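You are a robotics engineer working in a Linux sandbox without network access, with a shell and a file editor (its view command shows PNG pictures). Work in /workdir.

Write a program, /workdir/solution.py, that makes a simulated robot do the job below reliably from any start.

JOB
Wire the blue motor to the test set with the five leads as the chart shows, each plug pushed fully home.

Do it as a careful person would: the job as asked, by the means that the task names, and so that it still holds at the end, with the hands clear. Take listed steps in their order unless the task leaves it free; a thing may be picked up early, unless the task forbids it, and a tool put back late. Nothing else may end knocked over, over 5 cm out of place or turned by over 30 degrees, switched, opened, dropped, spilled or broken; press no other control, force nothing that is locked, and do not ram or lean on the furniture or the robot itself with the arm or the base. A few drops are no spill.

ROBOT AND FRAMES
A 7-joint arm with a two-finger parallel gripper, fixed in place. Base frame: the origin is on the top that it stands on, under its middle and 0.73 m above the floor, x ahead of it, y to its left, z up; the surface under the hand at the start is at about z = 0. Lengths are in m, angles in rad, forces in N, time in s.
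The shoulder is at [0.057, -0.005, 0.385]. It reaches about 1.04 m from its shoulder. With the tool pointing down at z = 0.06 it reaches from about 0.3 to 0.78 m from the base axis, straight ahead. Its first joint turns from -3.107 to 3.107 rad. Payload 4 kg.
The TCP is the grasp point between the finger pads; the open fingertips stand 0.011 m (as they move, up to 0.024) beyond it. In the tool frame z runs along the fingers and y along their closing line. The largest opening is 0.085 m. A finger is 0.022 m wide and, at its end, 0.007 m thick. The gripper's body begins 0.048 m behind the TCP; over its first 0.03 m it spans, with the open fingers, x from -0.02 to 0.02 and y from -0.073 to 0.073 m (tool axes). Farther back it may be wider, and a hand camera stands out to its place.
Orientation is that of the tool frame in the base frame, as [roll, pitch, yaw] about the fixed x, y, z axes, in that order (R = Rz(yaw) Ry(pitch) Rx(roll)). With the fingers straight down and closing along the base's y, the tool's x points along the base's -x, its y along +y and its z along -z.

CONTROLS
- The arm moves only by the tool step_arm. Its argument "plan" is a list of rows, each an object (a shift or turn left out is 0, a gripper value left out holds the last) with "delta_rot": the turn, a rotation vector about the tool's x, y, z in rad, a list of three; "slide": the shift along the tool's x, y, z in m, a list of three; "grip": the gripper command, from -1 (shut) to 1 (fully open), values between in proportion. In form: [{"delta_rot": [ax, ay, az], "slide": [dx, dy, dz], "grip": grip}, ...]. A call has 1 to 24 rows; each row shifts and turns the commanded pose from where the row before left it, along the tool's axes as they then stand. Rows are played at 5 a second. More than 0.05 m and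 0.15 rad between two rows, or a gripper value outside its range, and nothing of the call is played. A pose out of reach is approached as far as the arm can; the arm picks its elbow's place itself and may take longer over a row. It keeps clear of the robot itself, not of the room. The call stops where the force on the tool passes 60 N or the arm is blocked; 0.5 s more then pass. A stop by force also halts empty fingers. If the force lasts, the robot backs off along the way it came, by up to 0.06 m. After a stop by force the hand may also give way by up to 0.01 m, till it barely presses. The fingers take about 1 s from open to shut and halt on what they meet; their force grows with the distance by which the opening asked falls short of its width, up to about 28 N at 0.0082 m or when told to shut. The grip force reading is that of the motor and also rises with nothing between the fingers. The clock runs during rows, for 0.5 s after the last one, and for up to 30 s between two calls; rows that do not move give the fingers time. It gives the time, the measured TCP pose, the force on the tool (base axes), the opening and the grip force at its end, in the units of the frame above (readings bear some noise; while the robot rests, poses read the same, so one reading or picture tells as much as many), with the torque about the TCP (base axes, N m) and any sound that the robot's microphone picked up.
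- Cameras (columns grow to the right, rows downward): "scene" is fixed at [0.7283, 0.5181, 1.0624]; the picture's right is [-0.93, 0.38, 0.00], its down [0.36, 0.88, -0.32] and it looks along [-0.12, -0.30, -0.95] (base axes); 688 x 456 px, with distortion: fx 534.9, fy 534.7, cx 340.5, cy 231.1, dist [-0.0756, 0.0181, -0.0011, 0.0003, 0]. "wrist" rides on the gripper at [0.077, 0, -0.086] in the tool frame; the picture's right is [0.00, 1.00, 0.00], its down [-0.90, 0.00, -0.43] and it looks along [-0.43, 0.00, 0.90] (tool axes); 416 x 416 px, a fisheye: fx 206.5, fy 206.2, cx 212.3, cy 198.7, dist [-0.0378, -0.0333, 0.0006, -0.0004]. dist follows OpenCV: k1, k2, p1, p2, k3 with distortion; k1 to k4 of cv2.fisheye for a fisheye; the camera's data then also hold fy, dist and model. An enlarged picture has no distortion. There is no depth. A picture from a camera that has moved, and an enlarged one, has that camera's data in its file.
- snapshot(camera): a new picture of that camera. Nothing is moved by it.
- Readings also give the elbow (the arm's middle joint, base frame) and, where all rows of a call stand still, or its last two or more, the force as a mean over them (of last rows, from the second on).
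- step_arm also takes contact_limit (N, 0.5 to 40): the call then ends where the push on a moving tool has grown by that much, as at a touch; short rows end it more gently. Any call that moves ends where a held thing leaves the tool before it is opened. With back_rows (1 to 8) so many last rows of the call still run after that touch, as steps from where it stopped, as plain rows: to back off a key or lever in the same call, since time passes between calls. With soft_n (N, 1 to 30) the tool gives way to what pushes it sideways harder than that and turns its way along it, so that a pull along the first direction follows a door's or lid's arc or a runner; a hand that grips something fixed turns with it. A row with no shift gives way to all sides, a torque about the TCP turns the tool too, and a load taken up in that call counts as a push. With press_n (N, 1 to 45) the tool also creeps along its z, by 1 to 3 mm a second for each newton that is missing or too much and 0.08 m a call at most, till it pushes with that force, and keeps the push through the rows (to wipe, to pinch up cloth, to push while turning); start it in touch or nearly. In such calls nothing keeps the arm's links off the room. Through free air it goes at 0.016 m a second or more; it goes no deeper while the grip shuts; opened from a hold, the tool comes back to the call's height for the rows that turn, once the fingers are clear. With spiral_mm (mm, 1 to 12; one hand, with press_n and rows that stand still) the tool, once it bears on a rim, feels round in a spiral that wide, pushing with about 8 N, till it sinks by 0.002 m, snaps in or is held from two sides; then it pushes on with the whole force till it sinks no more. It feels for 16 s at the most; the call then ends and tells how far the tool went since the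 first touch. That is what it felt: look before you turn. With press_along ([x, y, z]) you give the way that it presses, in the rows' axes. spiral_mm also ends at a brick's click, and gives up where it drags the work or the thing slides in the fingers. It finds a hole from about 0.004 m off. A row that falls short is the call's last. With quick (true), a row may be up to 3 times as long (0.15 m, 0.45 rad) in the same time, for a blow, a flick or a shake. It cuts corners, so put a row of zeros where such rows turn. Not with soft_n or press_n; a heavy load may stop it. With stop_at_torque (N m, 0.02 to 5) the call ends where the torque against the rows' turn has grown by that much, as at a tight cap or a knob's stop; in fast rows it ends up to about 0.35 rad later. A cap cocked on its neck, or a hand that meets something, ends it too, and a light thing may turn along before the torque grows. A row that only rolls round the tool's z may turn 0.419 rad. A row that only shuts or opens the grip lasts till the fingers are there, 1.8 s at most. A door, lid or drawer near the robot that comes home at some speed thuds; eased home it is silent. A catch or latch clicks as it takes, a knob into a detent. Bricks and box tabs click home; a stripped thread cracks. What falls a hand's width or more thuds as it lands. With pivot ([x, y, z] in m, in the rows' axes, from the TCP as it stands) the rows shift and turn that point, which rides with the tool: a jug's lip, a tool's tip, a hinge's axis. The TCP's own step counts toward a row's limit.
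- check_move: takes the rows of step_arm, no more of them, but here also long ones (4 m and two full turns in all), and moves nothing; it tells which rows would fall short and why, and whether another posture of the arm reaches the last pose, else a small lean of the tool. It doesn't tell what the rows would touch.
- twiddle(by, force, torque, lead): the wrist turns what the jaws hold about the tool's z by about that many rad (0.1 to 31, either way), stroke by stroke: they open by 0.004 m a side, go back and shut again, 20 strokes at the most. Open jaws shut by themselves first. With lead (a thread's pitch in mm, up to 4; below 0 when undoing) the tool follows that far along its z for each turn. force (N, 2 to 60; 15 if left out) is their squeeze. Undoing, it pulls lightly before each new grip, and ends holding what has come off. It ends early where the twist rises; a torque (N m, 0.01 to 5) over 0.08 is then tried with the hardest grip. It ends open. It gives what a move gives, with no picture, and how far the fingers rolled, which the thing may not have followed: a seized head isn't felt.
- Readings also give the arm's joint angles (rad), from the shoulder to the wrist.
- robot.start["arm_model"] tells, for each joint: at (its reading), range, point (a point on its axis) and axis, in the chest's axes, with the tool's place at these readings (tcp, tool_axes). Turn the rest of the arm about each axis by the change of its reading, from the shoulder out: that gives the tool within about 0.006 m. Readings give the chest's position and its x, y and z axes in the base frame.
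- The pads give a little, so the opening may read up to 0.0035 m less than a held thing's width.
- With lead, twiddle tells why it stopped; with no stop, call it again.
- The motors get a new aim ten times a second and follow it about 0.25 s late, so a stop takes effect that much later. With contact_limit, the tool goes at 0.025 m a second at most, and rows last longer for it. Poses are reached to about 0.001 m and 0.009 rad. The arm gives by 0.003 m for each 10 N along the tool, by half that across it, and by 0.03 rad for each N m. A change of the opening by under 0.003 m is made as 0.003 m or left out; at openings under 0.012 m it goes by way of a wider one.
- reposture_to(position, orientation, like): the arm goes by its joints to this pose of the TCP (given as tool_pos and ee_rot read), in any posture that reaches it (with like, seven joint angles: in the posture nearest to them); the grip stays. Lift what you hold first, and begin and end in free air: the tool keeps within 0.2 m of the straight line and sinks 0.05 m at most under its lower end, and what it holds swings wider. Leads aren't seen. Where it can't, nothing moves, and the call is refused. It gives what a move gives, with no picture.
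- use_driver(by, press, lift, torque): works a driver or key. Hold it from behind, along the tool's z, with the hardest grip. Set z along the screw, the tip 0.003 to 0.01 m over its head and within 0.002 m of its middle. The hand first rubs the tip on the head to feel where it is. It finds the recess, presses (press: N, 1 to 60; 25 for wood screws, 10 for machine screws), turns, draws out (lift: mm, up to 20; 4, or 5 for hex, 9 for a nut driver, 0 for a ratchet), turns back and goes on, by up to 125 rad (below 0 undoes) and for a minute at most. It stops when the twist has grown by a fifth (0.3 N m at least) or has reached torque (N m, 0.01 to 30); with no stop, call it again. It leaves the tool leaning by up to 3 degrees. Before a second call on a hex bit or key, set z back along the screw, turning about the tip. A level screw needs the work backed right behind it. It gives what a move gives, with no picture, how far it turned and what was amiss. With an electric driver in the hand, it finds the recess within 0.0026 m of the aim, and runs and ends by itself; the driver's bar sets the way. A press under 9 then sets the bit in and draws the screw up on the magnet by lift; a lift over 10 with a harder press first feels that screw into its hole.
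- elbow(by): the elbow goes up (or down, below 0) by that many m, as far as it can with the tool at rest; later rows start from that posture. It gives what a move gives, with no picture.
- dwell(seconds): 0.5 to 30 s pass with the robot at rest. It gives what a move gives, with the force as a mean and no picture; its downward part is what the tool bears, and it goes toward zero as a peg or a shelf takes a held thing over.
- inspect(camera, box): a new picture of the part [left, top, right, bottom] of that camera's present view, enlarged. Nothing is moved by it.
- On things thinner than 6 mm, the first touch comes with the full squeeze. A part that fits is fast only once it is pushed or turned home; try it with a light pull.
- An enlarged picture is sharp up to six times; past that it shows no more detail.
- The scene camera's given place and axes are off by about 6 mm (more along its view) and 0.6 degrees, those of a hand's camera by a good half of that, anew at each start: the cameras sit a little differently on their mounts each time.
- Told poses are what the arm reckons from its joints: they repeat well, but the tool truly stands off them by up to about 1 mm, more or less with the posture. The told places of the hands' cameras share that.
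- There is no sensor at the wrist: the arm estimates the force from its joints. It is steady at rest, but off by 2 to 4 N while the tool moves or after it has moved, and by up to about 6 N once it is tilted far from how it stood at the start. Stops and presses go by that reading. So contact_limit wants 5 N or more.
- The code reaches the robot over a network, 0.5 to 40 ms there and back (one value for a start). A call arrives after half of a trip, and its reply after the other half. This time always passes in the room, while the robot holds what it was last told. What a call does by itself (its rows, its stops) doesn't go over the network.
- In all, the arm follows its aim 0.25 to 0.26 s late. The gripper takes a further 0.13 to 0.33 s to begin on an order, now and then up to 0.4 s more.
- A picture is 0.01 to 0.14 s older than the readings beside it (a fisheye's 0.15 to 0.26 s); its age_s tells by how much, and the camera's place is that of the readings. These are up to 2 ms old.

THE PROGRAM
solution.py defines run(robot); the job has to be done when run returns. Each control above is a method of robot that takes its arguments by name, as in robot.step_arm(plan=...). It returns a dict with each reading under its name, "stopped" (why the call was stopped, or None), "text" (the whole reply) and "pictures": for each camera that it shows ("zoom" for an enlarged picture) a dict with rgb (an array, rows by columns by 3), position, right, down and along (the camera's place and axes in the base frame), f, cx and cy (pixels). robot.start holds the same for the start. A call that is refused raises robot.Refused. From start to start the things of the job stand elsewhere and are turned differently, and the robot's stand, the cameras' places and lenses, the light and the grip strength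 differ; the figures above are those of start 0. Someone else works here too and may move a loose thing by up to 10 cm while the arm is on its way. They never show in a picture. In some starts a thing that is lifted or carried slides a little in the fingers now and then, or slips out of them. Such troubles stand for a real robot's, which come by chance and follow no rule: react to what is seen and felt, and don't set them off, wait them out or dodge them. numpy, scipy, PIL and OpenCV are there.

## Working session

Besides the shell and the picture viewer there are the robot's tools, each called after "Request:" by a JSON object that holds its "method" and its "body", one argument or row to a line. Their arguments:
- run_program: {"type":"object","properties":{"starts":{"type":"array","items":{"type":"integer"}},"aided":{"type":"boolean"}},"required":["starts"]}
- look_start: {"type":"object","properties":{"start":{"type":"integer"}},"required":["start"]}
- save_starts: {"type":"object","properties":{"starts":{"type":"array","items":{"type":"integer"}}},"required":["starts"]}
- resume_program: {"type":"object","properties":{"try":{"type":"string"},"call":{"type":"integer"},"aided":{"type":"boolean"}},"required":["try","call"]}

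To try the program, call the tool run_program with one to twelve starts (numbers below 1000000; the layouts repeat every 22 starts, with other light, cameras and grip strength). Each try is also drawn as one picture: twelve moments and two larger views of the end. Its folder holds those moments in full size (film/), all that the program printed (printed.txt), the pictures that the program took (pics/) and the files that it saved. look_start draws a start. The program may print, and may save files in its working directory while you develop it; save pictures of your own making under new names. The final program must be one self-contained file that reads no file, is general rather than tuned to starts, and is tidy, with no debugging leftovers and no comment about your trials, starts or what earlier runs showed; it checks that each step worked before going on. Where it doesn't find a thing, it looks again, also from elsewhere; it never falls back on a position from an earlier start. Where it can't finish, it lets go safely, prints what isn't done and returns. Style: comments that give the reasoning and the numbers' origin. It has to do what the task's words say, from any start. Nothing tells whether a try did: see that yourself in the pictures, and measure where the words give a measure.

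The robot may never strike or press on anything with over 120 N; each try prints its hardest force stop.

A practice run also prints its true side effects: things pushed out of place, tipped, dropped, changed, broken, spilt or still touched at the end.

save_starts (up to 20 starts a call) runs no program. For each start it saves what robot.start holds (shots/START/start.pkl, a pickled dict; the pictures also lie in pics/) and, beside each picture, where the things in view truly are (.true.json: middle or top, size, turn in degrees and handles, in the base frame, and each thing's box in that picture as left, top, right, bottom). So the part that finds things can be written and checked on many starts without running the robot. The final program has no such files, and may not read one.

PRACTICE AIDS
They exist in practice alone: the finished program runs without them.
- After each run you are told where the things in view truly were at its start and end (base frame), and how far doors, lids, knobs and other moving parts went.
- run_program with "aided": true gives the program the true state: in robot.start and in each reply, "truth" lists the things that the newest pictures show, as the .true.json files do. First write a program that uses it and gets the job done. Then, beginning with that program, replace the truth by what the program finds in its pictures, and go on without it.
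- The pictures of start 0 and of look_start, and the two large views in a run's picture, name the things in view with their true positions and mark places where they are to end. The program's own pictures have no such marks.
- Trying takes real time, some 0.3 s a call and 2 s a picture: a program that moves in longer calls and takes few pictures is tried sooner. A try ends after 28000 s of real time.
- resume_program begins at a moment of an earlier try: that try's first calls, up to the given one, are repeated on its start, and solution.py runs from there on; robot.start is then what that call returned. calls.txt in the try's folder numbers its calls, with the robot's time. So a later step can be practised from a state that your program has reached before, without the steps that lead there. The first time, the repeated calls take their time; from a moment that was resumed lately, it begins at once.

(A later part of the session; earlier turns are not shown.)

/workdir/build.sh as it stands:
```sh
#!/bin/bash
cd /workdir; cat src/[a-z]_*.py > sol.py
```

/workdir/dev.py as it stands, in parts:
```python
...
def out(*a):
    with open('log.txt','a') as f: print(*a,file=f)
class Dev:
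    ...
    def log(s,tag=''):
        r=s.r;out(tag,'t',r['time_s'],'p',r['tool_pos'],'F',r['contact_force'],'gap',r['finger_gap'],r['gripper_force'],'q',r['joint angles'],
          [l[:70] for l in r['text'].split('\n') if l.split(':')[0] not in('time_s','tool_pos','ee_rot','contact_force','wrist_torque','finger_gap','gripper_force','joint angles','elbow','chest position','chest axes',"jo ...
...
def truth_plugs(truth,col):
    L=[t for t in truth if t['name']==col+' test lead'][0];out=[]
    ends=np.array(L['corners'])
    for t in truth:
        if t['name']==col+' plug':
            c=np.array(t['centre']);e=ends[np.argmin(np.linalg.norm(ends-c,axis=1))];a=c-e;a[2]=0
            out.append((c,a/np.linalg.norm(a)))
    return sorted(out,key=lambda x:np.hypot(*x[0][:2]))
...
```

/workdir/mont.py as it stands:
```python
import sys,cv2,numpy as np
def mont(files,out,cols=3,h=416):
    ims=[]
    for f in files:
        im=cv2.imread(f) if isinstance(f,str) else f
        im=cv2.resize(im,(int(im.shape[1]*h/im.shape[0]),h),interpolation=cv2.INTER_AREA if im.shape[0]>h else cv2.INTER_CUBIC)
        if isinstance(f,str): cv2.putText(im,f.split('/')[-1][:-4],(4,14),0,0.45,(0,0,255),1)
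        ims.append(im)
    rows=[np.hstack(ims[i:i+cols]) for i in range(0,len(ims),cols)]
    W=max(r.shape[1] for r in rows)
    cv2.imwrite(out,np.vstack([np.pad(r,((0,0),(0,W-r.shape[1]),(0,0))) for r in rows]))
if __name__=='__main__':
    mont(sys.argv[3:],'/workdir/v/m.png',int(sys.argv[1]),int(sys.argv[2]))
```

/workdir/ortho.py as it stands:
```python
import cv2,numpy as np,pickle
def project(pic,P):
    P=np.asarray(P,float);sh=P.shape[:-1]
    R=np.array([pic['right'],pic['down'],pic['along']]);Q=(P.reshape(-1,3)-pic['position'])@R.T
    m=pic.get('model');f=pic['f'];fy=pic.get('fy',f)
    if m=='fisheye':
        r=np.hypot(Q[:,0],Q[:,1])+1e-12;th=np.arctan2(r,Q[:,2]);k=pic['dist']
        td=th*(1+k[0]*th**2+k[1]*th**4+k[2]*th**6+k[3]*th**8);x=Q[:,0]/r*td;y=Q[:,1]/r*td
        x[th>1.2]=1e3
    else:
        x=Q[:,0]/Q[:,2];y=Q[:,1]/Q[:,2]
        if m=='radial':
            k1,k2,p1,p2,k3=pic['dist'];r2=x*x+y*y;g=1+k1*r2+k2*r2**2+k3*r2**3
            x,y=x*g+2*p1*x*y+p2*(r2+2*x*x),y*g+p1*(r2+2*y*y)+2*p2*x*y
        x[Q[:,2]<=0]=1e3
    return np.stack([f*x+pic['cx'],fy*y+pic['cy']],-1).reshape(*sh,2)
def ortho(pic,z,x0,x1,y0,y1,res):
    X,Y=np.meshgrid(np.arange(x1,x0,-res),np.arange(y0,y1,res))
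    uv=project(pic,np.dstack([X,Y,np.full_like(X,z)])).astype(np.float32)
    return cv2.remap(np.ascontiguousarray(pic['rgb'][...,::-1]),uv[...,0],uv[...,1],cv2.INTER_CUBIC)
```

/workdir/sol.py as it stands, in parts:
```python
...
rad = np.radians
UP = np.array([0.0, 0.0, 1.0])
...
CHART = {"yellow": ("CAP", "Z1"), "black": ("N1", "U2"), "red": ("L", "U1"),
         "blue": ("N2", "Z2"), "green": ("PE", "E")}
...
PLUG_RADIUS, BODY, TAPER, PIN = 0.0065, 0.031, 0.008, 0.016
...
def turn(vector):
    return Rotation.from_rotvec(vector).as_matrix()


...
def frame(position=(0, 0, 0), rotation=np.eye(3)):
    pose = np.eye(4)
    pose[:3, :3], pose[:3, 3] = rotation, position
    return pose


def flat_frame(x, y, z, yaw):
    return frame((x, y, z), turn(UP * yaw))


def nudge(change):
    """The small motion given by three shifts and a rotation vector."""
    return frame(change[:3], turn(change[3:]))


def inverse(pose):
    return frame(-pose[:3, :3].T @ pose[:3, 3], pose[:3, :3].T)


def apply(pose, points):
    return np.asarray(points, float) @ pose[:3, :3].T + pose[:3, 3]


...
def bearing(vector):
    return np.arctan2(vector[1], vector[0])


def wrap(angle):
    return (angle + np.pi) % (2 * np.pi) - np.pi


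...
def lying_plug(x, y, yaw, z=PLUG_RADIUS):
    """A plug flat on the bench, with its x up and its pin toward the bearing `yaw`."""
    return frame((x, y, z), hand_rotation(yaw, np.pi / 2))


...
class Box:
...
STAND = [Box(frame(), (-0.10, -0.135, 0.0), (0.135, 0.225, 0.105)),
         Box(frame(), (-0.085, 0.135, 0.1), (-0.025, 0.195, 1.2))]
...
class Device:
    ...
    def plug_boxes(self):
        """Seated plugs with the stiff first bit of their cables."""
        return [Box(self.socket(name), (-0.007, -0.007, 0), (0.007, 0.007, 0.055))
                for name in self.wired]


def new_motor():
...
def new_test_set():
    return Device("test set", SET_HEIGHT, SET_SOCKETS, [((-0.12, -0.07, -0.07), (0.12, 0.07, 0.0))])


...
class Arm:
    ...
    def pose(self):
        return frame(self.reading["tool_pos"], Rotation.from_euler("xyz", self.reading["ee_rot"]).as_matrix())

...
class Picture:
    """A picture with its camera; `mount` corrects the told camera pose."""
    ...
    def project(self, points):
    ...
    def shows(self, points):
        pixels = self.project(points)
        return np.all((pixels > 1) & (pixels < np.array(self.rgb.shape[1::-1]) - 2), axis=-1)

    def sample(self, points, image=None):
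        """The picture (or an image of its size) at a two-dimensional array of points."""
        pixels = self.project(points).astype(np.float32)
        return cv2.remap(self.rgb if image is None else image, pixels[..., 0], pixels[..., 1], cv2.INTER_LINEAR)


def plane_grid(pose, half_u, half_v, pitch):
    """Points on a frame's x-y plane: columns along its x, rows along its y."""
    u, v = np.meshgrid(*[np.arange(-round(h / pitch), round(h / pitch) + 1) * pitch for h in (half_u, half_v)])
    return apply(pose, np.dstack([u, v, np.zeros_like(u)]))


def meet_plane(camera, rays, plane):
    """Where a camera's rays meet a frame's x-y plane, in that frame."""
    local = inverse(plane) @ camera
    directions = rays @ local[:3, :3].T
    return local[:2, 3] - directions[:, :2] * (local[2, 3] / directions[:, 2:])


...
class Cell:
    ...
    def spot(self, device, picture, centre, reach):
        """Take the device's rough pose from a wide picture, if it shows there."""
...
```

View /workdir/v/m.png

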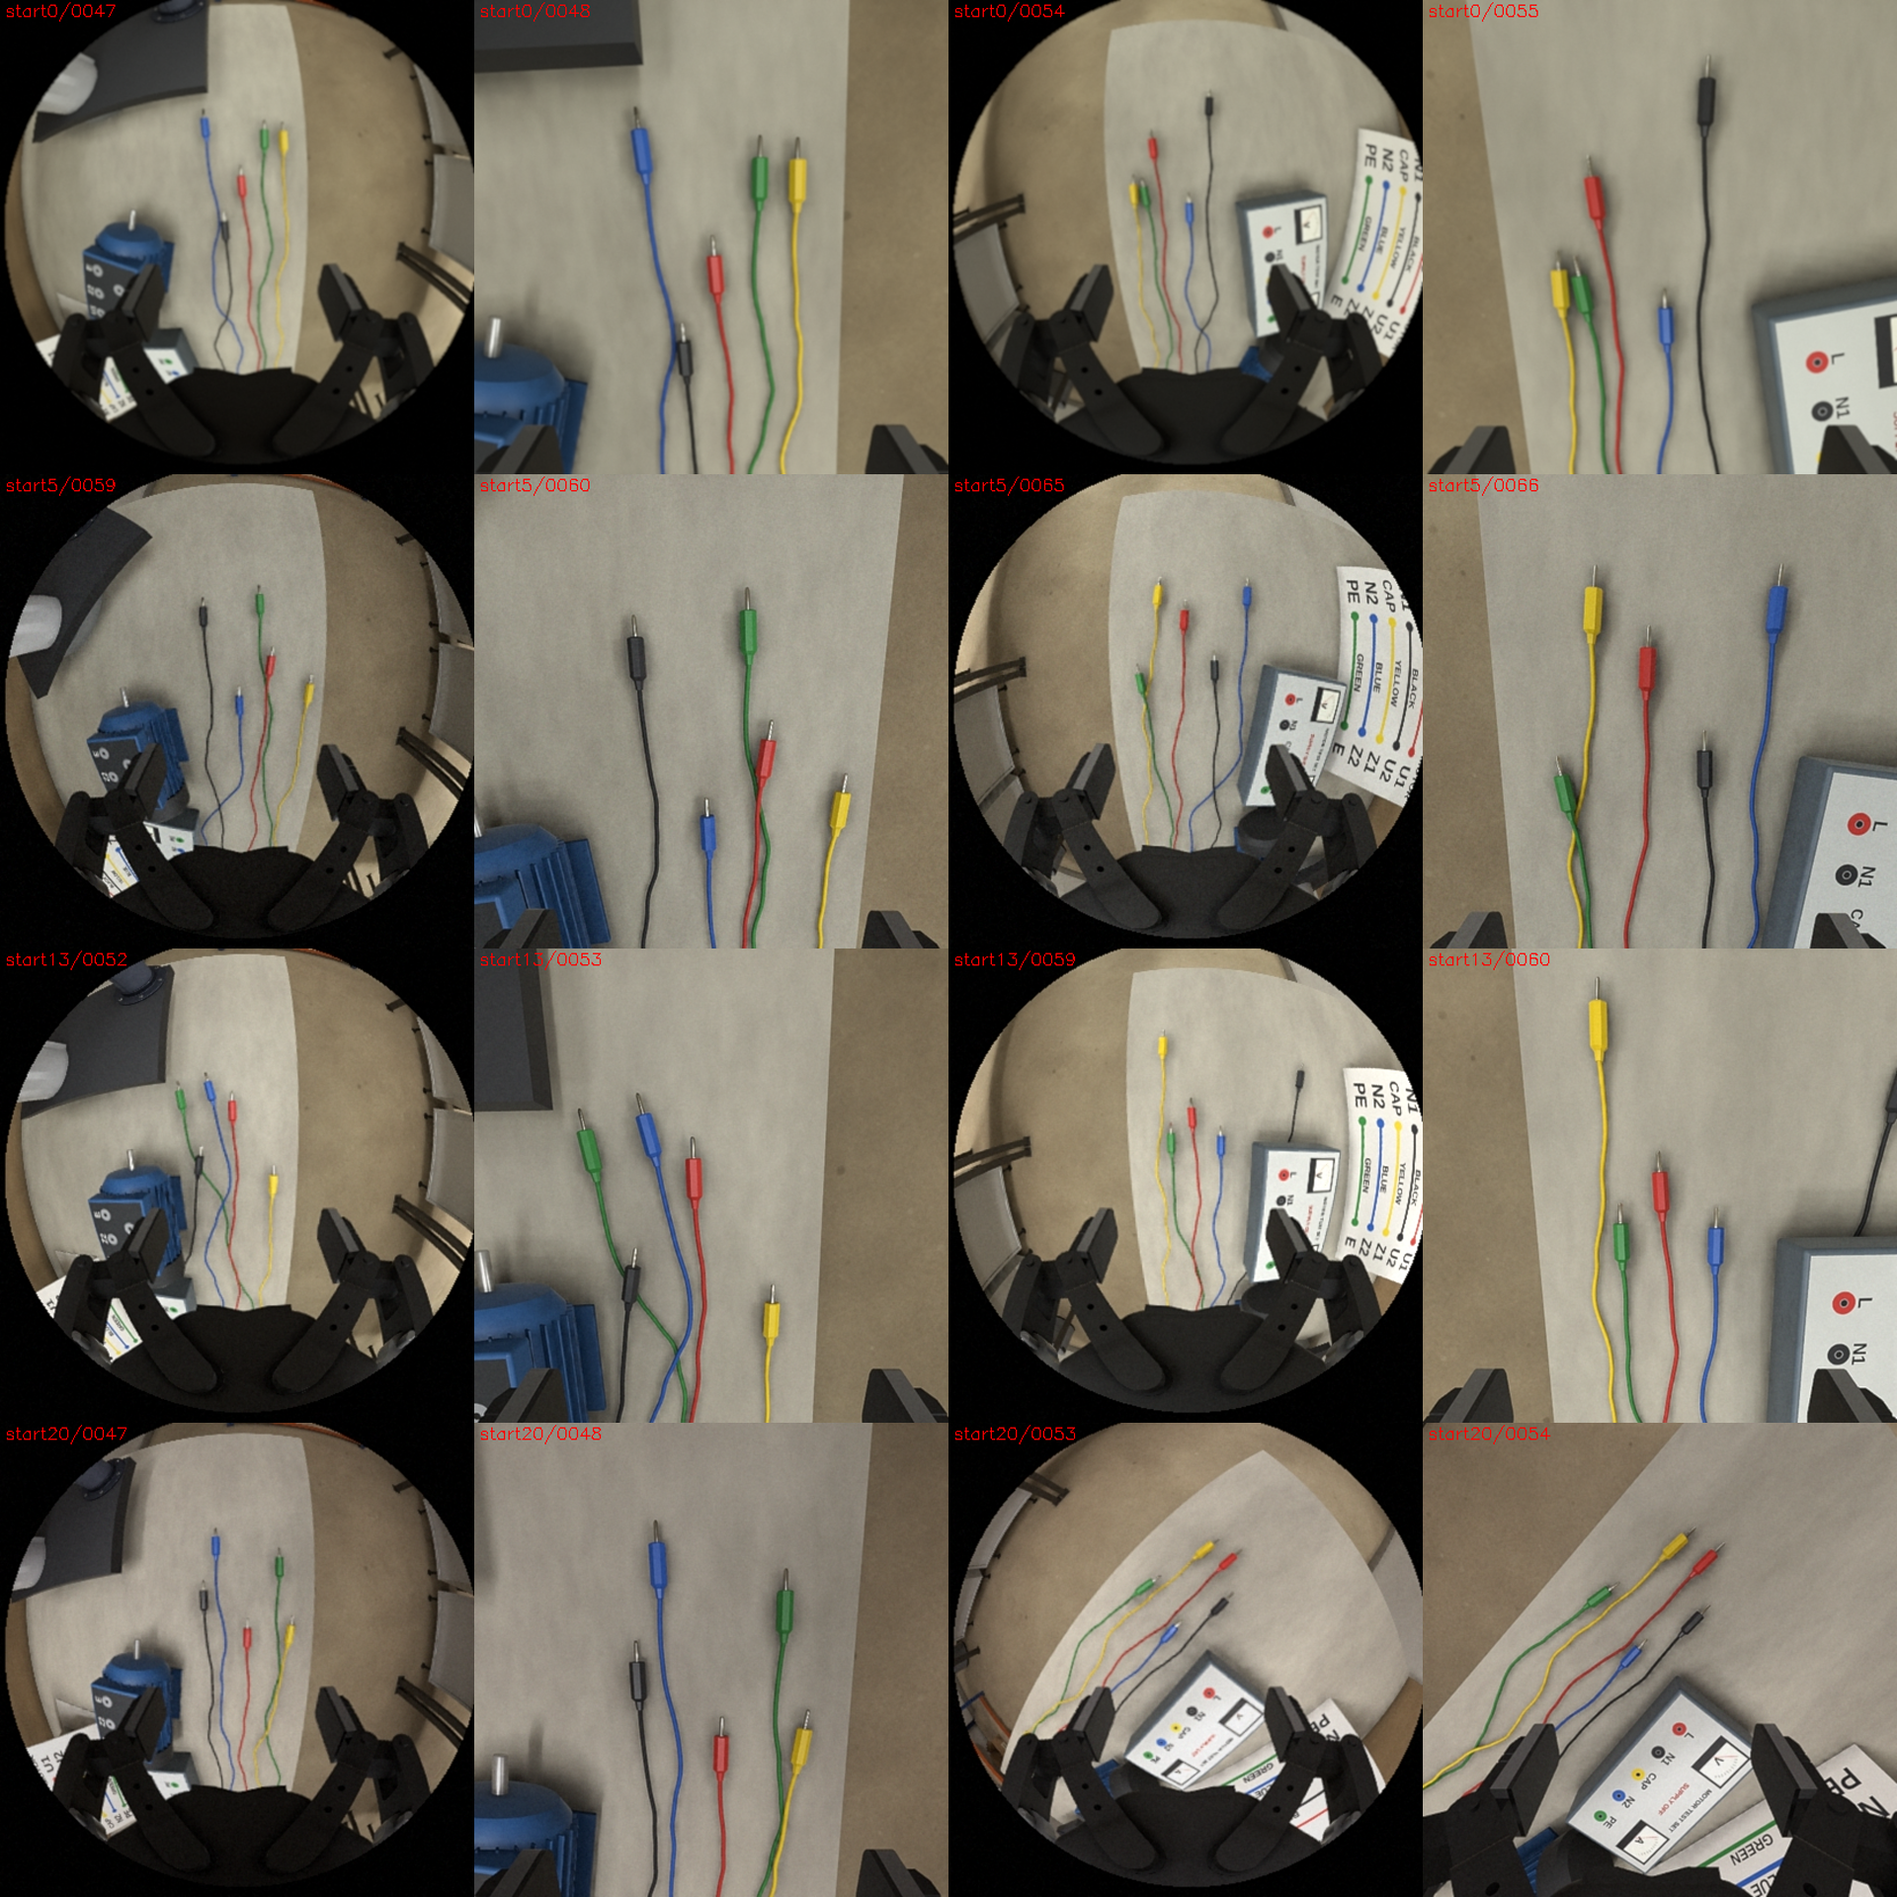

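```bash
cd /workdir && cat > t.py <<'EOF'
from sol import *
import pickle,re
np.set_printoptions(precision=4,suppress=True,linewidth=160)
for s in (0,5,13,20):
    S=pickle.load(open(f'runs/012_start{s}/sight.pkl','rb'))
    import glob
    st=pickle.load(open(sorted(glob.glob(f'runs/012_start{s}/rec/*.pkl'))[-1],'rb'))['state']
    for data,name,rings in S:
        p=Picture(data,st['mount']);dev=new_motor() if name=='motor' else new_test_set()
        dev.pose=st['motor' if name=='motor' else 'test_set']
        line=[]
        for n,r in rings.items():
            e=meet_plane(p.pose,r,dev.pose)-dev.sockets[n]
            A=np.c_[e/np.linalg.norm(e,axis=1)[:,None],np.ones(len(e))]
            x=np.linalg.lstsq(A,np.linalg.norm(e,axis=1),rcond=None)[0]*1000
            line.append(f'{n}:{x[0]:+.2f},{x[1]:+.2f},r{x[2]:.2f}')
        print(s,name[:5],' '.join(line))
EOF
python3 t.py
```

```text
0 test  L:+0.09,+0.17,r8.36 N1:-0.00,+0.14,r8.32 CAP:-0.04,+0.13,r8.28 N2:-0.07,+0.09,r8.36 PE:-0.18,+0.08,r8.39
0 test  L:+0.07,-0.18,r8.42 N1:+0.03,-0.15,r8.38 CAP:+0.05,-0.13,r8.35 N2:+0.08,-0.16,r8.44 PE:+0.08,-0.12,r8.48
0 test  L:+0.09,-0.09,r8.33 N1:+0.00,-0.09,r8.30 CAP:-0.03,-0.05,r8.26 N2:-0.01,-0.04,r8.35 PE:-0.04,-0.02,r8.38
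0 motor U1:-0.45,+0.01,r8.60 Z2:-0.36,+0.01,r8.60 E:-0.26,+0.00,r8.60 Z1:-0.40,-0.12,r8.62 U2:-0.29,-0.11,r8.62
0 motor U1:-0.21,+0.52,r8.58 Z2:-0.12,+0.49,r8.59 E:-0.06,+0.47,r8.60 Z1:-0.17,+0.44,r8.59 U2:-0.11,+0.41,r8.60
0 motor U1:+0.22,-0.24,r8.59 Z2:+0.31,-0.25,r8.58 E:+0.41,-0.24,r8.58 Z1:+0.26,-0.37,r8.57 U2:+0.38,-0.36,r8.57
0 motor U1:+0.23,-0.56,r8.63 Z2:+0.19,-0.55,r8.63 E:+0.15,-0.54,r8.63 Z1:+0.21,-0.50,r8.61 U2:+0.17,-0.49,r8.62
5 test  L:+0.00,+0.08,r8.50 N1:-0.04,+0.06,r8.48 CAP:-0.02,+0.08,r8.44 N2:+0.02,+0.07,r8.48 PE:-0.04,+0.07,r8.52
5 test  L:+0.04,+0.17,r8.52 N1:-0.03,+0.19,r8.49 CAP:-0.08,+0.24,r8.46 N2:-0.05,+0.19,r8.52 PE:-0.13,+0.13,r8.53
5 test  L:+0.03,-0.14,r8.49 N1:-0.00,-0.10,r8.47 CAP:+0.05,-0.12,r8.41 N2:+0.10,-0.10,r8.49 PE:+0.08,-0.11,r8.52
5 motor U1:-0.34,+0.07,r8.56 Z2:-0.30,+0.07,r8.56 E:-0.29,+0.08,r8.57 Z1:-0.34,+0.02,r8.55 U2:-0.31,+0.03,r8.56
5 motor U1:+0.17,-0.20,r8.56 Z2:+0.21,-0.19,r8.55 E:+0.26,-0.19,r8.56 Z1:+0.19,-0.23,r8.55 U2:+0.24,-0.23,r8.55
5 motor U1:-0.07,+0.02,r8.57 Z2:-0.10,+0.01,r8.57 E:-0.13,-0.00,r8.57 Z1:-0.10,+0.03,r8.56 U2:-0.13,+0.02,r8.56
5 motor U1:+0.11,+0.33,r8.55 Z2:+0.20,+0.34,r8.54 E:+0.31,+0.36,r8.54 Z1:+0.16,+0.26,r8.55 U2:+0.25,+0.26,r8.54
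13 test  L:+0.00,+0.19,r8.51 N1:-0.03,+0.18,r8.49 CAP:-0.01,+0.21,r8.43 N2:+0.03,+0.23,r8.48 PE:-0.03,+0.22,r8.51
13 test  L:+0.09,+0.23,r8.52 N1:-0.01,+0.24,r8.52 CAP:-0.08,+0.22,r8.45 N2:-0.12,+0.20,r8.50 PE:-0.24,+0.19,r8.53
13 test  L:+0.00,-0.11,r8.49 N1:+0.00,-0.09,r8.47 CAP:+0.04,-0.11,r8.42 N2:+0.09,-0.09,r8.47 PE:+0.09,-0.12,r8.51
13 motor U1:+0.13,+0.26,r8.57 Z2:+0.13,+0.26,r8.56 E:+0.11,+0.26,r8.57 Z1:+0.13,+0.25,r8.56 U2:+0.13,+0.25,r8.57
13 motor U1:-0.17,-0.27,r8.55 Z2:-0.13,-0.26,r8.55 E:-0.07,-0.24,r8.55 Z1:-0.14,-0.31,r8.55 U2:-0.09,-0.29,r8.54
13 motor U1:+0.01,+0.26,r8.56 Z2:+0.01,+0.26,r8.56 E:+0.03,+0.26,r8.56 Z1:+0.01,+0.25,r8.56 U2:+0.02,+0.25,r8.55
13 motor U1:-0.08,+0.04,r8.55 Z2:-0.00,+0.04,r8.55 E:+0.07,+0.03,r8.55 Z1:-0.05,-0.03,r8.55 U2:+0.02,-0.04,r8.55
20 test  L:-0.19,-0.13,r8.48 N1:-0.23,-0.15,r8.45 CAP:-0.19,-0.12,r8.41 N2:-0.14,-0.10,r8.47 PE:-0.21,-0.13,r8.52
20 test  L:-0.08,-0.14,r8.49 N1:-0.06,-0.14,r8.47 CAP:+0.02,-0.14,r8.39 N2:+0.12,-0.21,r8.45 PE:+0.14,-0.23,r8.48
20 test  L:+0.22,-0.02,r8.48 N1:+0.14,-0.03,r8.47 CAP:+0.09,+0.02,r8.43 N2:+0.06,+0.04,r8.48 PE:-0.04,+0.00,r8.51
20 motor U1:-0.02,+0.08,r8.57 Z2:+0.04,+0.09,r8.57 E:+0.10,+0.09,r8.57 Z1:+0.02,+0.02,r8.57 U2:+0.07,+0.02,r8.58
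20 motor U1:-0.09,-0.06,r8.55 Z2:-0.02,-0.07,r8.55 E:+0.04,-0.08,r8.56 Z1:-0.08,-0.13,r8.55 U2:-0.00,-0.13,r8.55
20 motor U1:-0.11,-0.07,r8.56 Z2:-0.04,-0.06,r8.55 E:+0.05,-0.05,r8.55 Z1:-0.07,-0.15,r8.54 U2:+0.02,-0.15,r8.54
20 motor U1:+0.09,-0.23,r8.59 Z2:+0.03,-0.24,r8.59 E:-0.03,-0.23,r8.60 Z1:+0.06,-0.17,r8.59 U2:-0.01,-0.17,r8.59
```

```bash
cd /workdir && cat > t.py <<'EOF'
from sol import *
import pickle,glob,json
from dev import truth_plugs
np.set_printoptions(precision=2,suppress=True,linewidth=160)
R={c:[] for c in CHART};B=[];F=[]
def do(data,truth,mount):
    p=Picture(data,mount)
    for c in CHART:
        try: L=truth_plugs(truth,c)
        except Exception: continue
        for ctr,d in L:
            P=ctr-0.004*d+[0,0,0.003]
            if not p.shows(P) or np.linalg.norm(P-p.pose[:3,3])>0.62: continue
            px=p.project(P)
            if data.get('model')=='fisheye' and px[1]>225: continue
            g=p.sample(plane_grid(frame(P),0.08,0.08,0.002)).reshape(-1,3);w=np.median(g,0)
            n=np.cross(d,UP)
            pts=P+np.linspace(-.008,.008,5)[:,None,None]*d+np.linspace(-.008,.008,17)[None,:,None]*n
            v=p.sample(pts).mean(0);lr=np.log((v+4)/(w+4));k=np.convolve(np.linalg.norm(lr,axis=1),np.ones(5),'same').argmax()
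            R[c].append(lr[k]);B.append(w)
for f in glob.glob('runs/012*/rec/*.pkl'):
    d=pickle.load(open(f,'rb'))
    if 'survey' not in d['who']: do(d['pic'],d['truth'],d['state']['mount'])
print({c:len(v) for c,v in R.items()})
for s in range(40):
    st=pickle.load(open(f'shots/{s}/start.pkl','rb'))
    tj=glob.glob(f'shots/{s}/pics/*wrist*.true.json')[0];T=json.load(open(tj))
    if isinstance(T,dict): T=T.get('things',T.get('truth',T))
    do(st['pictures']['wrist'],T,np.eye(4))
for c,v in R.items():
    v=np.array(v);ch=v-v.mean(1,keepdims=True)
    print(c,len(v),'med',np.median(v,0),'lum',np.percentile(v.mean(1),[5,50,95]),'sat',np.percentile(np.linalg.norm(ch,axis=1),[5,50,95]),'hue',np.percentile(np.degrees(np.arctan2((ch[:,1]-ch[:,2])*np.sqrt(3),2*ch[:,0]-ch[:,1]-ch[:,2])),[5,50,95]))
print(np.percentile(B,[0,5,50,95,100],axis=0))
d=pickle.load(open('runs/012_start0/rec/0048.pkl','rb'));im=d['pic']['rgb'].astype(float)
w=np.median(im[100:200,20:100].reshape(-1,3),0)
for nm,b in dict(floor=im[100:200,370:400],stand=im[10:40,20:120],motor=im[320:340,10:50],finger=im[390:410,365:380]).items():
    v=np.log((np.median(b.reshape(-1,3),0)+4)/(w+4));ch=v-v.mean();print(nm,v,v.mean(),np.linalg.norm(ch),np.degrees(np.arctan2((ch[1]-ch[2])*np.sqrt(3),2*ch[0]-ch[1]-ch[2])))
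EOF
python3 t.py; ls runs; ls runs/00[5-9]* | head -80
```

```text
{'yellow': 16, 'black': 15, 'red': 16, 'blue': 16, 'green': 16}
yellow 46 med [ 0.13  0.04 -0.95] lum [-0.54 -0.27  0.39] sat [0.34 0.84 1.25] hue [53.74 56.05 59.71]
black 54 med [-1.01 -1.   -0.95] lum [-1.41 -0.99  0.24] sat [0.02 0.07 0.14] hue [-153.37 -132.16   85.62]
red 53 med [-0.04 -0.96 -1.01] lum [-0.95 -0.68  0.  ] sat [0.43 0.75 0.91] hue [-1.39  1.26  6.95]
blue 49 med [-1.   -0.59  0.02] lum [-0.76 -0.52 -0.13] sat [0.55 0.71 0.88] hue [-146.63 -143.41 -137.88]
green 47 med [-0.94 -0.36 -0.81] lum [-0.97 -0.7  -0.39] sat [0.3  0.43 0.54] hue [114.98 131.46 138.33]
[[  0.     0.     0.  ]
 [ 84.26  85.25  76.6 ]
 [168.62 160.88 143.53]
 [211.24 205.95 180.72]
 [226.05 222.38 203.66]]
floor [-0.18 -0.26 -0.4 ] -0.2815504188409858 0.15738247317475199 39.4485443934617
stand [-1.03 -0.98 -0.87] -0.9599642029042753 0.11068084853153375 -138.02912221230585
motor [-1.35 -0.96 -0.54] -0.9506175795111586 0.5728538701819289 -148.6176542719214
finger [-1.48 -1.5  -1.5 ] -1.4926876316975333 0.019609350606643542 -0.8492161040468929
003_start0
004_start2
005_start0
006_start0
007_start13
007_start15
008_start15
009_start15
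010_start19
011_start10
012_start0
012_start13
012_start20
012_start5
runs/005_start0:
calls.txt
film
film.png
p01_pre.png
p02_down.png
p03_shut.png
p04_lift.png
p05_sc.png
p06_over.png
p07_sc.png
p08_sc.png
pics
pics.pkl
printed.txt
solution.py

runs/006_start0:
calls.txt
film
film.png
p01_a.png
p02_d1.png
p03_d4.png
p04_d8.png
p05_d11.png
p06_open.png
p07_back.png
p08_back.png
p09_sc.png
pics
pics.pkl
printed.txt
solution.py

runs/007_start13:
calls.txt
film
film.png
p01_sc.png
p02_down.png
p03_sc.png
p04_sc.png
pics
pics.pkl
printed.txt
solution.py

runs/007_start15:
calls.txt
film
film.png
p01_sc.png
p02_down.png
p03_sc.png
p04_sc.png
pics
pics.pkl
printed.txt
solution.py

runs/008_start15:
calls.txt
film
film.png
p01_sc.png
p02_sc.png
pics
pics.pkl
printed.txt
solution.py

runs/009_start15:
calls.txt
film
film.png
log.txt
p01_sc.png
p02_sc.png
pics
```

```bash
cd /workdir && python3 mont.py 4 480 runs/005_start0/p01_pre.png runs/005_start0/p02_down.png runs/005_start0/p03_shut.png runs/005_start0/p04_lift.png runs/005_start0/p06_over.png runs/006_start0/p01_a.png runs/006_start0/p05_d11.png runs/006_start0/p07_back.png
```

```text
(no output)
```

View /workdir/v/m.png

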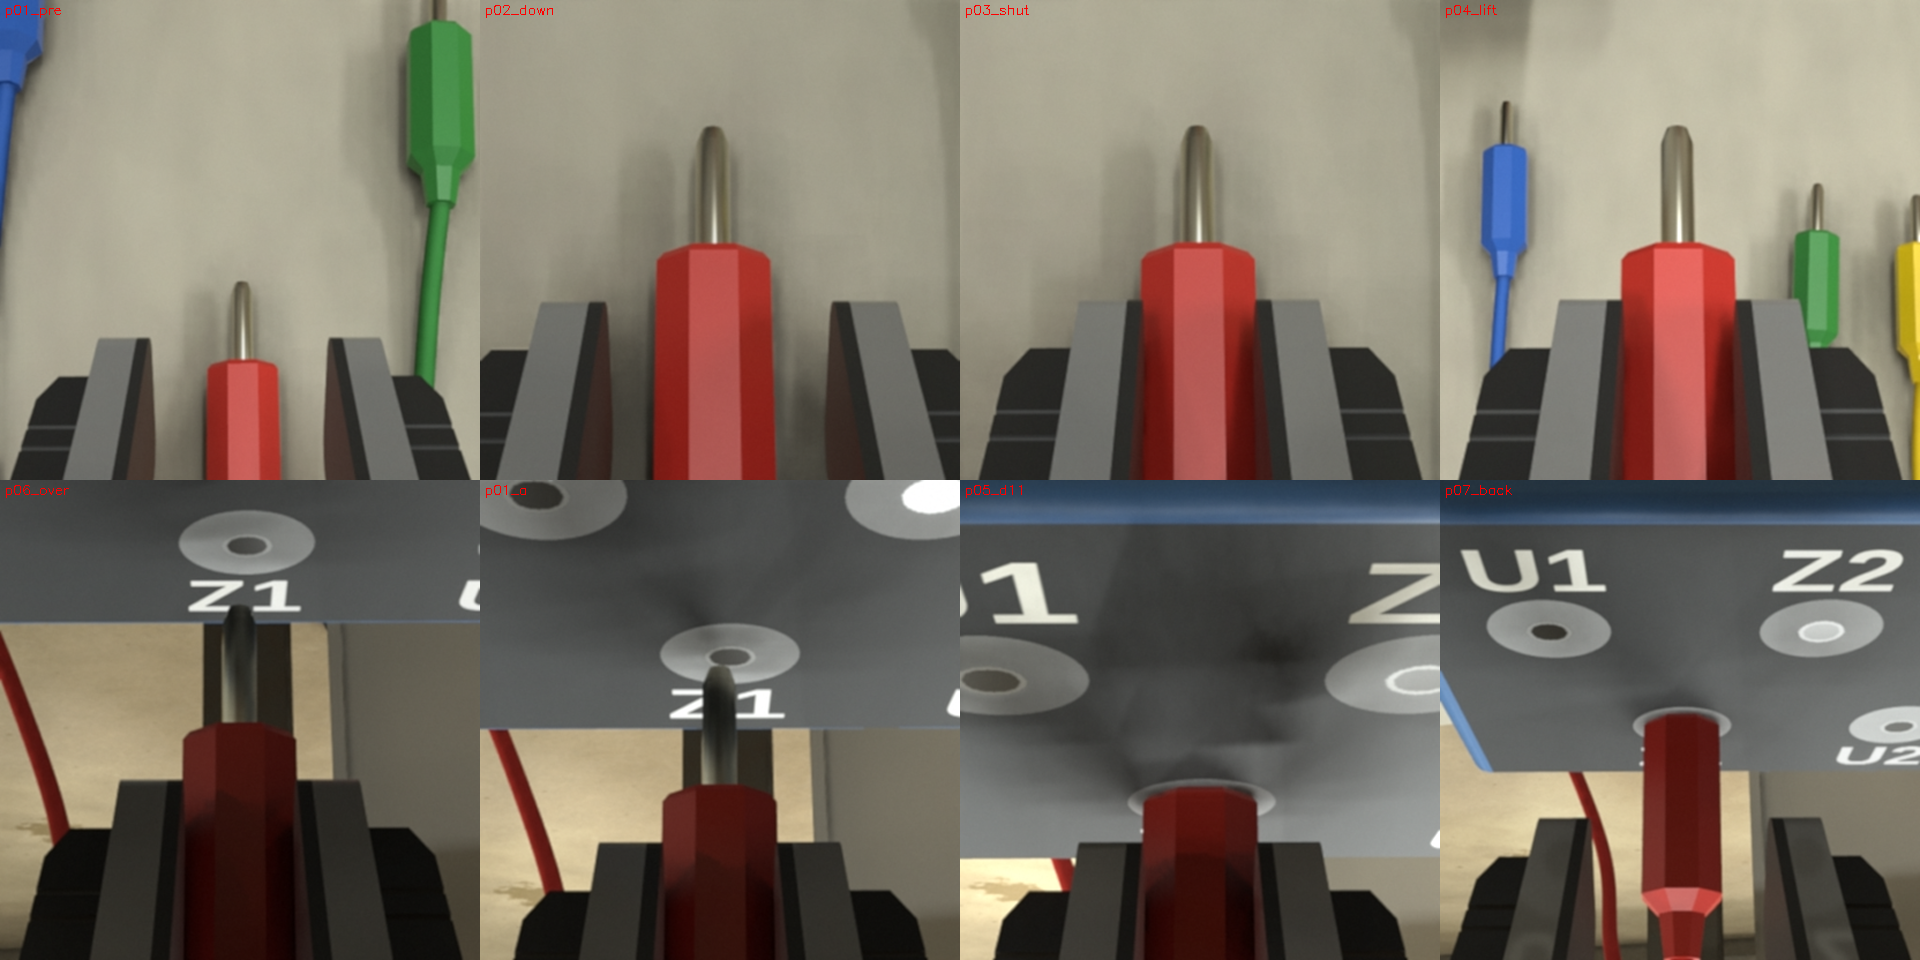

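```bash
cd /workdir && cat > src/c_plugs.py <<'EOF'


# ---------------------------------------------------------------- finding plugs

# Hue (degrees) and strength of each lead's colour, as log ratios to the grey bench;
# in these terms light and colour cast drop out.
TINTS = {"red": (1, 0.75), "yellow": (56, 0.85), "green": (131, 0.43), "blue": (-143, 0.71)}
BODY_MIDDLE = np.array([0.0, 0.0, -BODY / 2])


def ramp(value, zero, one):
    return np.clip((value - zero) / (one - zero), 0, 1).astype(np.float32)


def plug_patch(across, along):
    """Points in a plug's middle plane, in its frame."""
    return np.array([(0, y, z) for z in along for y in across])


def hidden(eye, points, boxes):
    """Which of the points lie behind one of the boxes."""
    covered = np.zeros(np.shape(points)[:-1], bool)
    for box in boxes:
        start = apply(inverse(box.pose), eye)
        sight = apply(inverse(box.pose), points) - start + 1e-9
        a, b = (-box.half - start) / sight, (box.half - start) / sight
        covered |= np.maximum(np.minimum(a, b).max(-1), 0) < np.minimum(np.maximum(a, b).min(-1), 1)
    return covered


def climb(score, reach, rounds):
    """The small motion (shifts, rotation vector) with the best score, on ever finer grids."""
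    reach = np.array(reach, float)
    grid = np.array(list(itertools.product(*[np.linspace(-1, 1, 5) if r else [0] for r in reach])))
    best = np.zeros(6)
    for level in range(rounds):
        trials = best + grid * reach / 2 ** level
        best = trials[score(trials).argmax()]
    return best


def moved(plug, changes, points):
    """Points of a plug, for each of several small motions about its body's middle."""
    turned = (points - BODY_MIDDLE) @ turn(changes[:, 3:]).transpose(0, 2, 1)
    return apply(plug, turned + BODY_MIDDLE + changes[:, None, :3])


def after(plug, change):
    return plug @ frame(BODY_MIDDLE) @ nudge(change) @ frame(-BODY_MIDDLE)


def outline(plug, eye):
    """Points on the sides and front rim of the body as seen from `eye`, and outward directions."""
    eye = apply(inverse(plug), eye)
    sides = np.arange(8) * np.pi / 4 + np.pi / 8
    sides = sides[np.argsort(wrap(sides - bearing(eye)))]
    corners = np.c_[np.cos(sides), np.sin(sides), np.zeros(8)] * PLUG_RADIUS / np.cos(np.pi / 8)
    aside = wrap(bearing((eye - corners).T) - bearing(eye))
    first, last = aside.argmax(), aside.argmin()
    across = np.cross(UP, eye) / np.hypot(*eye[:2])
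    points = [corners[k] - UP * back for k in (first, last) for back in np.linspace(0.002, 0.029, 19)]
    normals = [-across] * 19 + [across] * 19
    # From behind, the near half of the rim is the outline; from in front, the far half.
    rim = corners[first:last + 1] if eye[2] < 0 else np.vstack([corners[last:], corners[:first + 1]])
    for a, b in zip(rim, rim[1:]):
        points += [a + part * (b - a) for part in np.linspace(0.1, 0.9, 5)]
        normals += [UP] * 5
    return np.array(points), np.array(normals)


def fit_outline(picture, plug, reach):
    """The pose within about `reach` at which the plug's outline lies on the picture's edges."""
    points, normals = outline(plug, picture.pose[:3, 3])
    pixel = np.linalg.norm(plug[:3, 3] - picture.pose[:3, 3]) / picture.focal[0]
    tones = np.sqrt(picture.rgb)
    for width, part in ((0.001, 1.0), (max(0.0003, 1.5 * pixel), 0.3)):
        smooth = cv2.GaussianBlur(tones, (0, 0), 0.6 * width / pixel)

        def sharpness(changes):
            inner, outer = (picture.sample(moved(plug, changes, points + side * width * normals), smooth)
                            for side in (-1, 1))
            # The root keeps a few strong foreign edges from outvoting the many right ones.
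            return np.sqrt(np.linalg.norm(inner - outer, axis=2)).sum(1)

        plug = after(plug, climb(sharpness, np.array(reach) * part, 4))
    return plug


class Plug:
    """A plug that lies loose, and the view in which it was seen."""

    def __init__(self, colour, pose, likeness, view):
        self.colour, self.pose, self.likeness, self.view = colour, pose, likeness, view
        self.middle = apply(pose, BODY_MIDDLE)
        self.yaw = bearing(pose[:3, 2])

    def boxes(self):
        return [Box(self.pose, (-PLUG_RADIUS, -PLUG_RADIUS, -BODY - 0.002), (PLUG_RADIUS, PLUG_RADIUS, 0)),
                Box(self.pose, (-PLUG_RADIUS, -0.003, -BODY - TAPER), (0.003, 0.003, PIN))]


class BenchView:
    """A picture of the bench, as maps of how much each pixel looks like each lead."""

    def __init__(self, picture, centre, radius, boxes):
        self.picture, self.boxes = picture, boxes
        self.grid = plane_grid(frame((*centre[:2], PLUG_RADIUS)), radius, radius, 0.002)
        self.in_sight = self.sees(self.grid)
        # The bench is the lightest large thing there; the floor and shadows are darker.
        colours = picture.sample(self.grid)[self.in_sight]
        colours = colours if len(colours) > 100 else picture.rgb.reshape(-1, 3)
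        colours = colours[np.argsort(colours.sum(1))]
        white = np.median(colours[len(colours) * 7 // 10:len(colours) * 19 // 20], axis=0)
        red, green, blue = np.log((cv2.GaussianBlur(picture.rgb, (0, 0), 0.6) + 4) / (white + 4)).transpose(2, 0, 1)
        tint = (2 * red - green - blue) / np.sqrt(6) + 1j * (green - blue) / np.sqrt(2)
        self.paint = {colour: ramp(np.abs(tint) / strength, 0.25, 0.7)
                      * ramp(np.abs(wrap(np.angle(tint) - rad(hue))), rad(32), rad(18))
                      for colour, (hue, strength) in TINTS.items()}
        self.paint["black"] = ramp(-(red + green + blue) / 3, 0.3, 0.9) * ramp(np.abs(tint), 0.33, 0.2)
        self.any_paint = np.max(list(self.paint.values()), axis=0)

    def sees(self, points):
        return self.picture.shows(points) & ~hidden(self.picture.pose[:3, 3], points, self.boxes)

    def shares(self, colour, plug, changes):
        """The share of that colour in the body's two halves, and in four patches round it."""
        along = np.linspace(-0.028, -0.003, 8)
        patches = [plug_patch([y], along) for y in (-0.004, 0.004, -0.0105, 0.0105)]
        patches += [plug_patch([-0.006, -0.005, 0.005, 0.006], z) for z in ((0.005, 0.008), (-0.036, -0.039))]
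        paint = self.picture.sample(moved(plug, changes, np.vstack(patches)), self.paint[colour])
        return paint.reshape(len(changes), 6, -1).mean(2)

    def plug_near(self, colour, spot):
        """The likeliest plug of that colour with its body at about the spot."""
        def contrast(changes):
            shares = self.shares(colour, pose, changes)
            return shares[:, :2].mean(1) - shares[:, 2:].mean(1)

        pose = lying_plug(*spot[:2], 0.0) @ frame(-BODY_MIDDLE)
        shifts = np.arange(-0.009, 0.01, 0.003)
        coarse = np.array([(0, y, z, yaw, 0, 0) for y in shifts for z in shifts for yaw in rad(np.arange(0, 180, 15))])
        pose = after(pose, coarse[contrast(coarse).argmax()])
        pose = after(pose, climb(contrast, (0, 0.002, 0.004, 0.15, 0, 0), 3))
        # The colour goes on at the cable's end, and stops at the pin's.
        tail = plug_patch(np.linspace(-0.004, 0.004, 7), -BODY - np.linspace(0.004, 0.028, 9))
        ends = np.array([np.zeros(6), (0, 0, 0, np.pi, 0, 0)])
        cable = self.picture.sample(moved(pose, ends, tail), self.paint[colour]).reshape(2, 9, 7).max(2).mean(1)
        pose = after(pose, ends[cable.argmax()])
        shares = self.shares(colour, pose, np.zeros((1, 6)))[0]
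        return Plug(colour, pose, shares[:2].min() - shares[2:].max(), self)

    def plugs(self):
        """All loose plugs in sight, the likeliest first."""
        found = []
        for colour, paint in self.paint.items():
            top = self.picture.sample(self.grid, paint)
            # Blobs as wide as a plug: blurred by 0.005 m, less blurred by 0.014 m.
            blobs = (cv2.GaussianBlur(top, (0, 0), 2.5) - cv2.GaussianBlur(top, (0, 0), 7)) * self.in_sight
            peaks = (blobs > 0.22) & (blobs == cv2.dilate(blobs, np.ones((7, 7))))
            found += [self.plug_near(colour, spot) for spot in self.grid[peaks][np.argsort(-blobs[peaks])[:16]]]
        plugs = []
        for plug in sorted(found, key=lambda plug: -plug.likeness):
            twin = any(other.colour == plug.colour and np.linalg.norm(other.middle - plug.middle) < 0.025 for other in plugs)
            if plug.likeness > 0.35 and not twin:
                plugs.append(plug)
        return plugs

    def clutter(self, plug, across, along):
        """The most lead colour in a patch beside a lying plug's pose."""
        return self.picture.sample(apply(plug, plug_patch(across, along))[None], self.any_paint).max()
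EOF
./build.sh; cat > t.py <<'EOF'
from sol import *
import pickle,glob,json,time
from dev import truth_plugs
np.set_printoptions(precision=3,suppress=True,linewidth=160)
def cell_boxes(st):
    m,s=new_motor(),new_test_set();m.pose=st['motor'];s.pose=st['test_set'];m.wired,s.wired=st['wired']
    foot = flat_frame(*s.pose[:2, 3], 0.0, bearing(s.pose[:3, 0]))
    chart = Box(foot @ frame((0, -0.085, 0), turn([rad(33), 0, 0])), (-0.3, -0.1, 0), (0.3, 0, 0.32))
    return STAND+m.boxes()+s.boxes()+m.plug_boxes()+s.plug_boxes()+[chart]
if __name__=='__main__':
  for f in sorted(glob.glob('runs/012*/rec/*.pkl')):
    d=pickle.load(open(f,'rb'))
    if 'survey' in d['who']: continue
    p=Picture(d['pic'],d['state']['mount']);t0=time.time()
    c=p.pose[:3,3]-p.pose[:3,2]*p.pose[2,3]/p.pose[2,2]
    v=BenchView(p,c,0.4,cell_boxes(d['state']));P=v.plugs();line=[]
    for q in P:
        try: ctr,dr=min(truth_plugs(d['truth'],q.colour),key=lambda x:np.linalg.norm(x[0]-q.middle))
        except Exception: line.append(f'{q.colour[:3]} {q.likeness:.2f} ?');continue
        pose=fit_outline(p,q.pose,(0,0.0015,0.0025,0.06,0,0)) if 'model' not in d['pic'] else q.pose
        e=apply(inverse(pose),ctr)*1000
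        line.append(f'{q.colour[:3]} {q.likeness:.2f} {e[1]:+.1f},{e[2]:+.1f},{np.degrees(wrap(bearing(dr)-bearing(pose[:3,2]))):+.0f}')
    print(f[9:-4].replace('/rec',''),f'{time.time()-t0:.1f}s',' | '.join(line))
EOF
python3 t.py
```

```text
start0/0047 0.8s blu 0.96 +2.7,-9.0,-1 | gre 0.95 +2.7,-9.3,-1 | yel 0.94 +3.4,-8.9,-3 | red 0.93 +2.0,-9.9,-0 | bla 0.63 +2.6,-9.7,+4
start0/0048 0.7s red 1.00 +1.2,-10.2,-0 | yel 1.00 +1.5,-9.2,-1 | gre 1.00 +1.8,-9.0,+1 | blu 1.00 +2.2,-9.6,-3 | bla 0.88 +1.9,-9.5,+0 | bla 0.36 +140.1,-232.7,+152
start0/0054 0.6s red 0.98 -1.8,-9.1,+3 | gre 0.97 -0.5,-9.1,+1 | yel 0.97 -1.2,-8.7,-1 | blu 0.94 -0.7,-9.2,+1 | bla 0.90 -1.0,-9.2,-3
start0/0055 0.8s red 1.00 -2.1,-8.8,+0 | yel 1.00 -1.0,-9.1,-1 | gre 1.00 -2.4,-8.8,+2 | blu 1.00 -1.7,-9.4,-0 | bla 0.90 -1.9,-8.9,-1 | bla 0.50 -378.0,+4.3,+55
start13/0052 0.6s blu 0.98 +0.2,-11.0,-0 | gre 0.98 +0.0,-10.3,-1 | red 0.96 +0.7,-10.8,+1 | yel 0.93 +1.2,-9.8,-1 | bla 0.88 +3.3,-9.8,-4
start13/0053 0.7s red 1.00 -0.1,-10.7,-1 | yel 1.00 -0.2,-8.8,-2 | gre 1.00 -0.6,-10.4,+0 | blu 1.00 +0.0,-11.3,-2 | bla 0.66 +0.5,-10.1,+0 | bla 0.59 -132.6,+21.0,+79 | bla 0.39 +148.4,-284.4,+134
start13/0059 0.6s yel 0.99 +3.0,-9.7,-2 | blu 0.98 +2.4,-9.7,-1 | red 0.98 +2.1,-9.8,-1 | gre 0.98 +2.9,-10.3,-2 | bla 0.94 +3.4,-9.5,-1
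start13/0060 0.6s red 1.00 +1.1,-10.1,-1 | yel 1.00 +1.9,-9.7,-1 | gre 1.00 +1.1,-10.1,+1 | blu 1.00 +1.8,-9.5,-3 | bla 0.36 +3.3,+6.6,+0
start20/0047 0.6s gre 0.98 +1.8,-10.1,+0 | red 0.98 +2.8,-11.6,-2 | blu 0.97 +2.1,-10.7,-1 | yel 0.97 +2.2,-7.9,+0 | bla 0.79 +2.8,-9.1,+0
start20/0048 0.7s red 1.00 +1.5,-10.4,-2 | yel 1.00 +0.7,-8.8,-0 | gre 1.00 +1.3,-10.4,-1 | blu 1.00 +0.9,-10.1,+0 | bla 0.87 +1.6,-10.6,-1
start20/0053 0.6s yel 0.98 -0.4,-10.0,-2 | red 0.98 -0.4,-9.5,+0 | blu 0.98 -0.2,-9.5,-0 | bla 0.97 -1.0,-10.9,-0 | gre 0.96 -0.2,-10.4,-1
start20/0054 0.8s red 1.00 -1.3,-10.5,-1 | gre 1.00 -1.2,-11.6,-1 | yel 1.00 -0.8,-10.3,-3 | blu 1.00 -1.4,-10.5,-2 | bla 0.95 -2.3,-10.1,+1
start5/0059 0.7s red 0.99 +1.1,-9.7,+1 | gre 0.97 -0.3,-11.0,+3 | bla 0.97 +1.0,-12.1,-0 | blu 0.97 +0.1,-10.9,-0 | yel 0.97 +0.7,-9.3,+1
start5/0060 0.7s red 1.00 -0.4,-10.3,-1 | yel 1.00 -1.0,-9.6,-0 | gre 1.00 -0.7,-10.8,+1 | blu 1.00 -0.7,-10.3,+0 | bla 0.90 -0.2,-10.6,-0
start5/0065 0.6s yel 0.98 +2.2,-9.4,-2 | red 0.98 +0.9,-11.0,+2 | blu 0.98 +1.4,-9.4,+1 | gre 0.97 +1.7,-12.1,+4 | bla 0.90 +1.4,-10.1,+1
start5/0066 0.8s red 1.00 +0.2,-10.3,-1 | yel 1.00 +1.4,-10.4,-1 | gre 1.00 +1.0,-10.5,+2 | blu 1.00 +0.6,-10.1,+1 | bla 0.77 +1.2,-10.3,-0
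```

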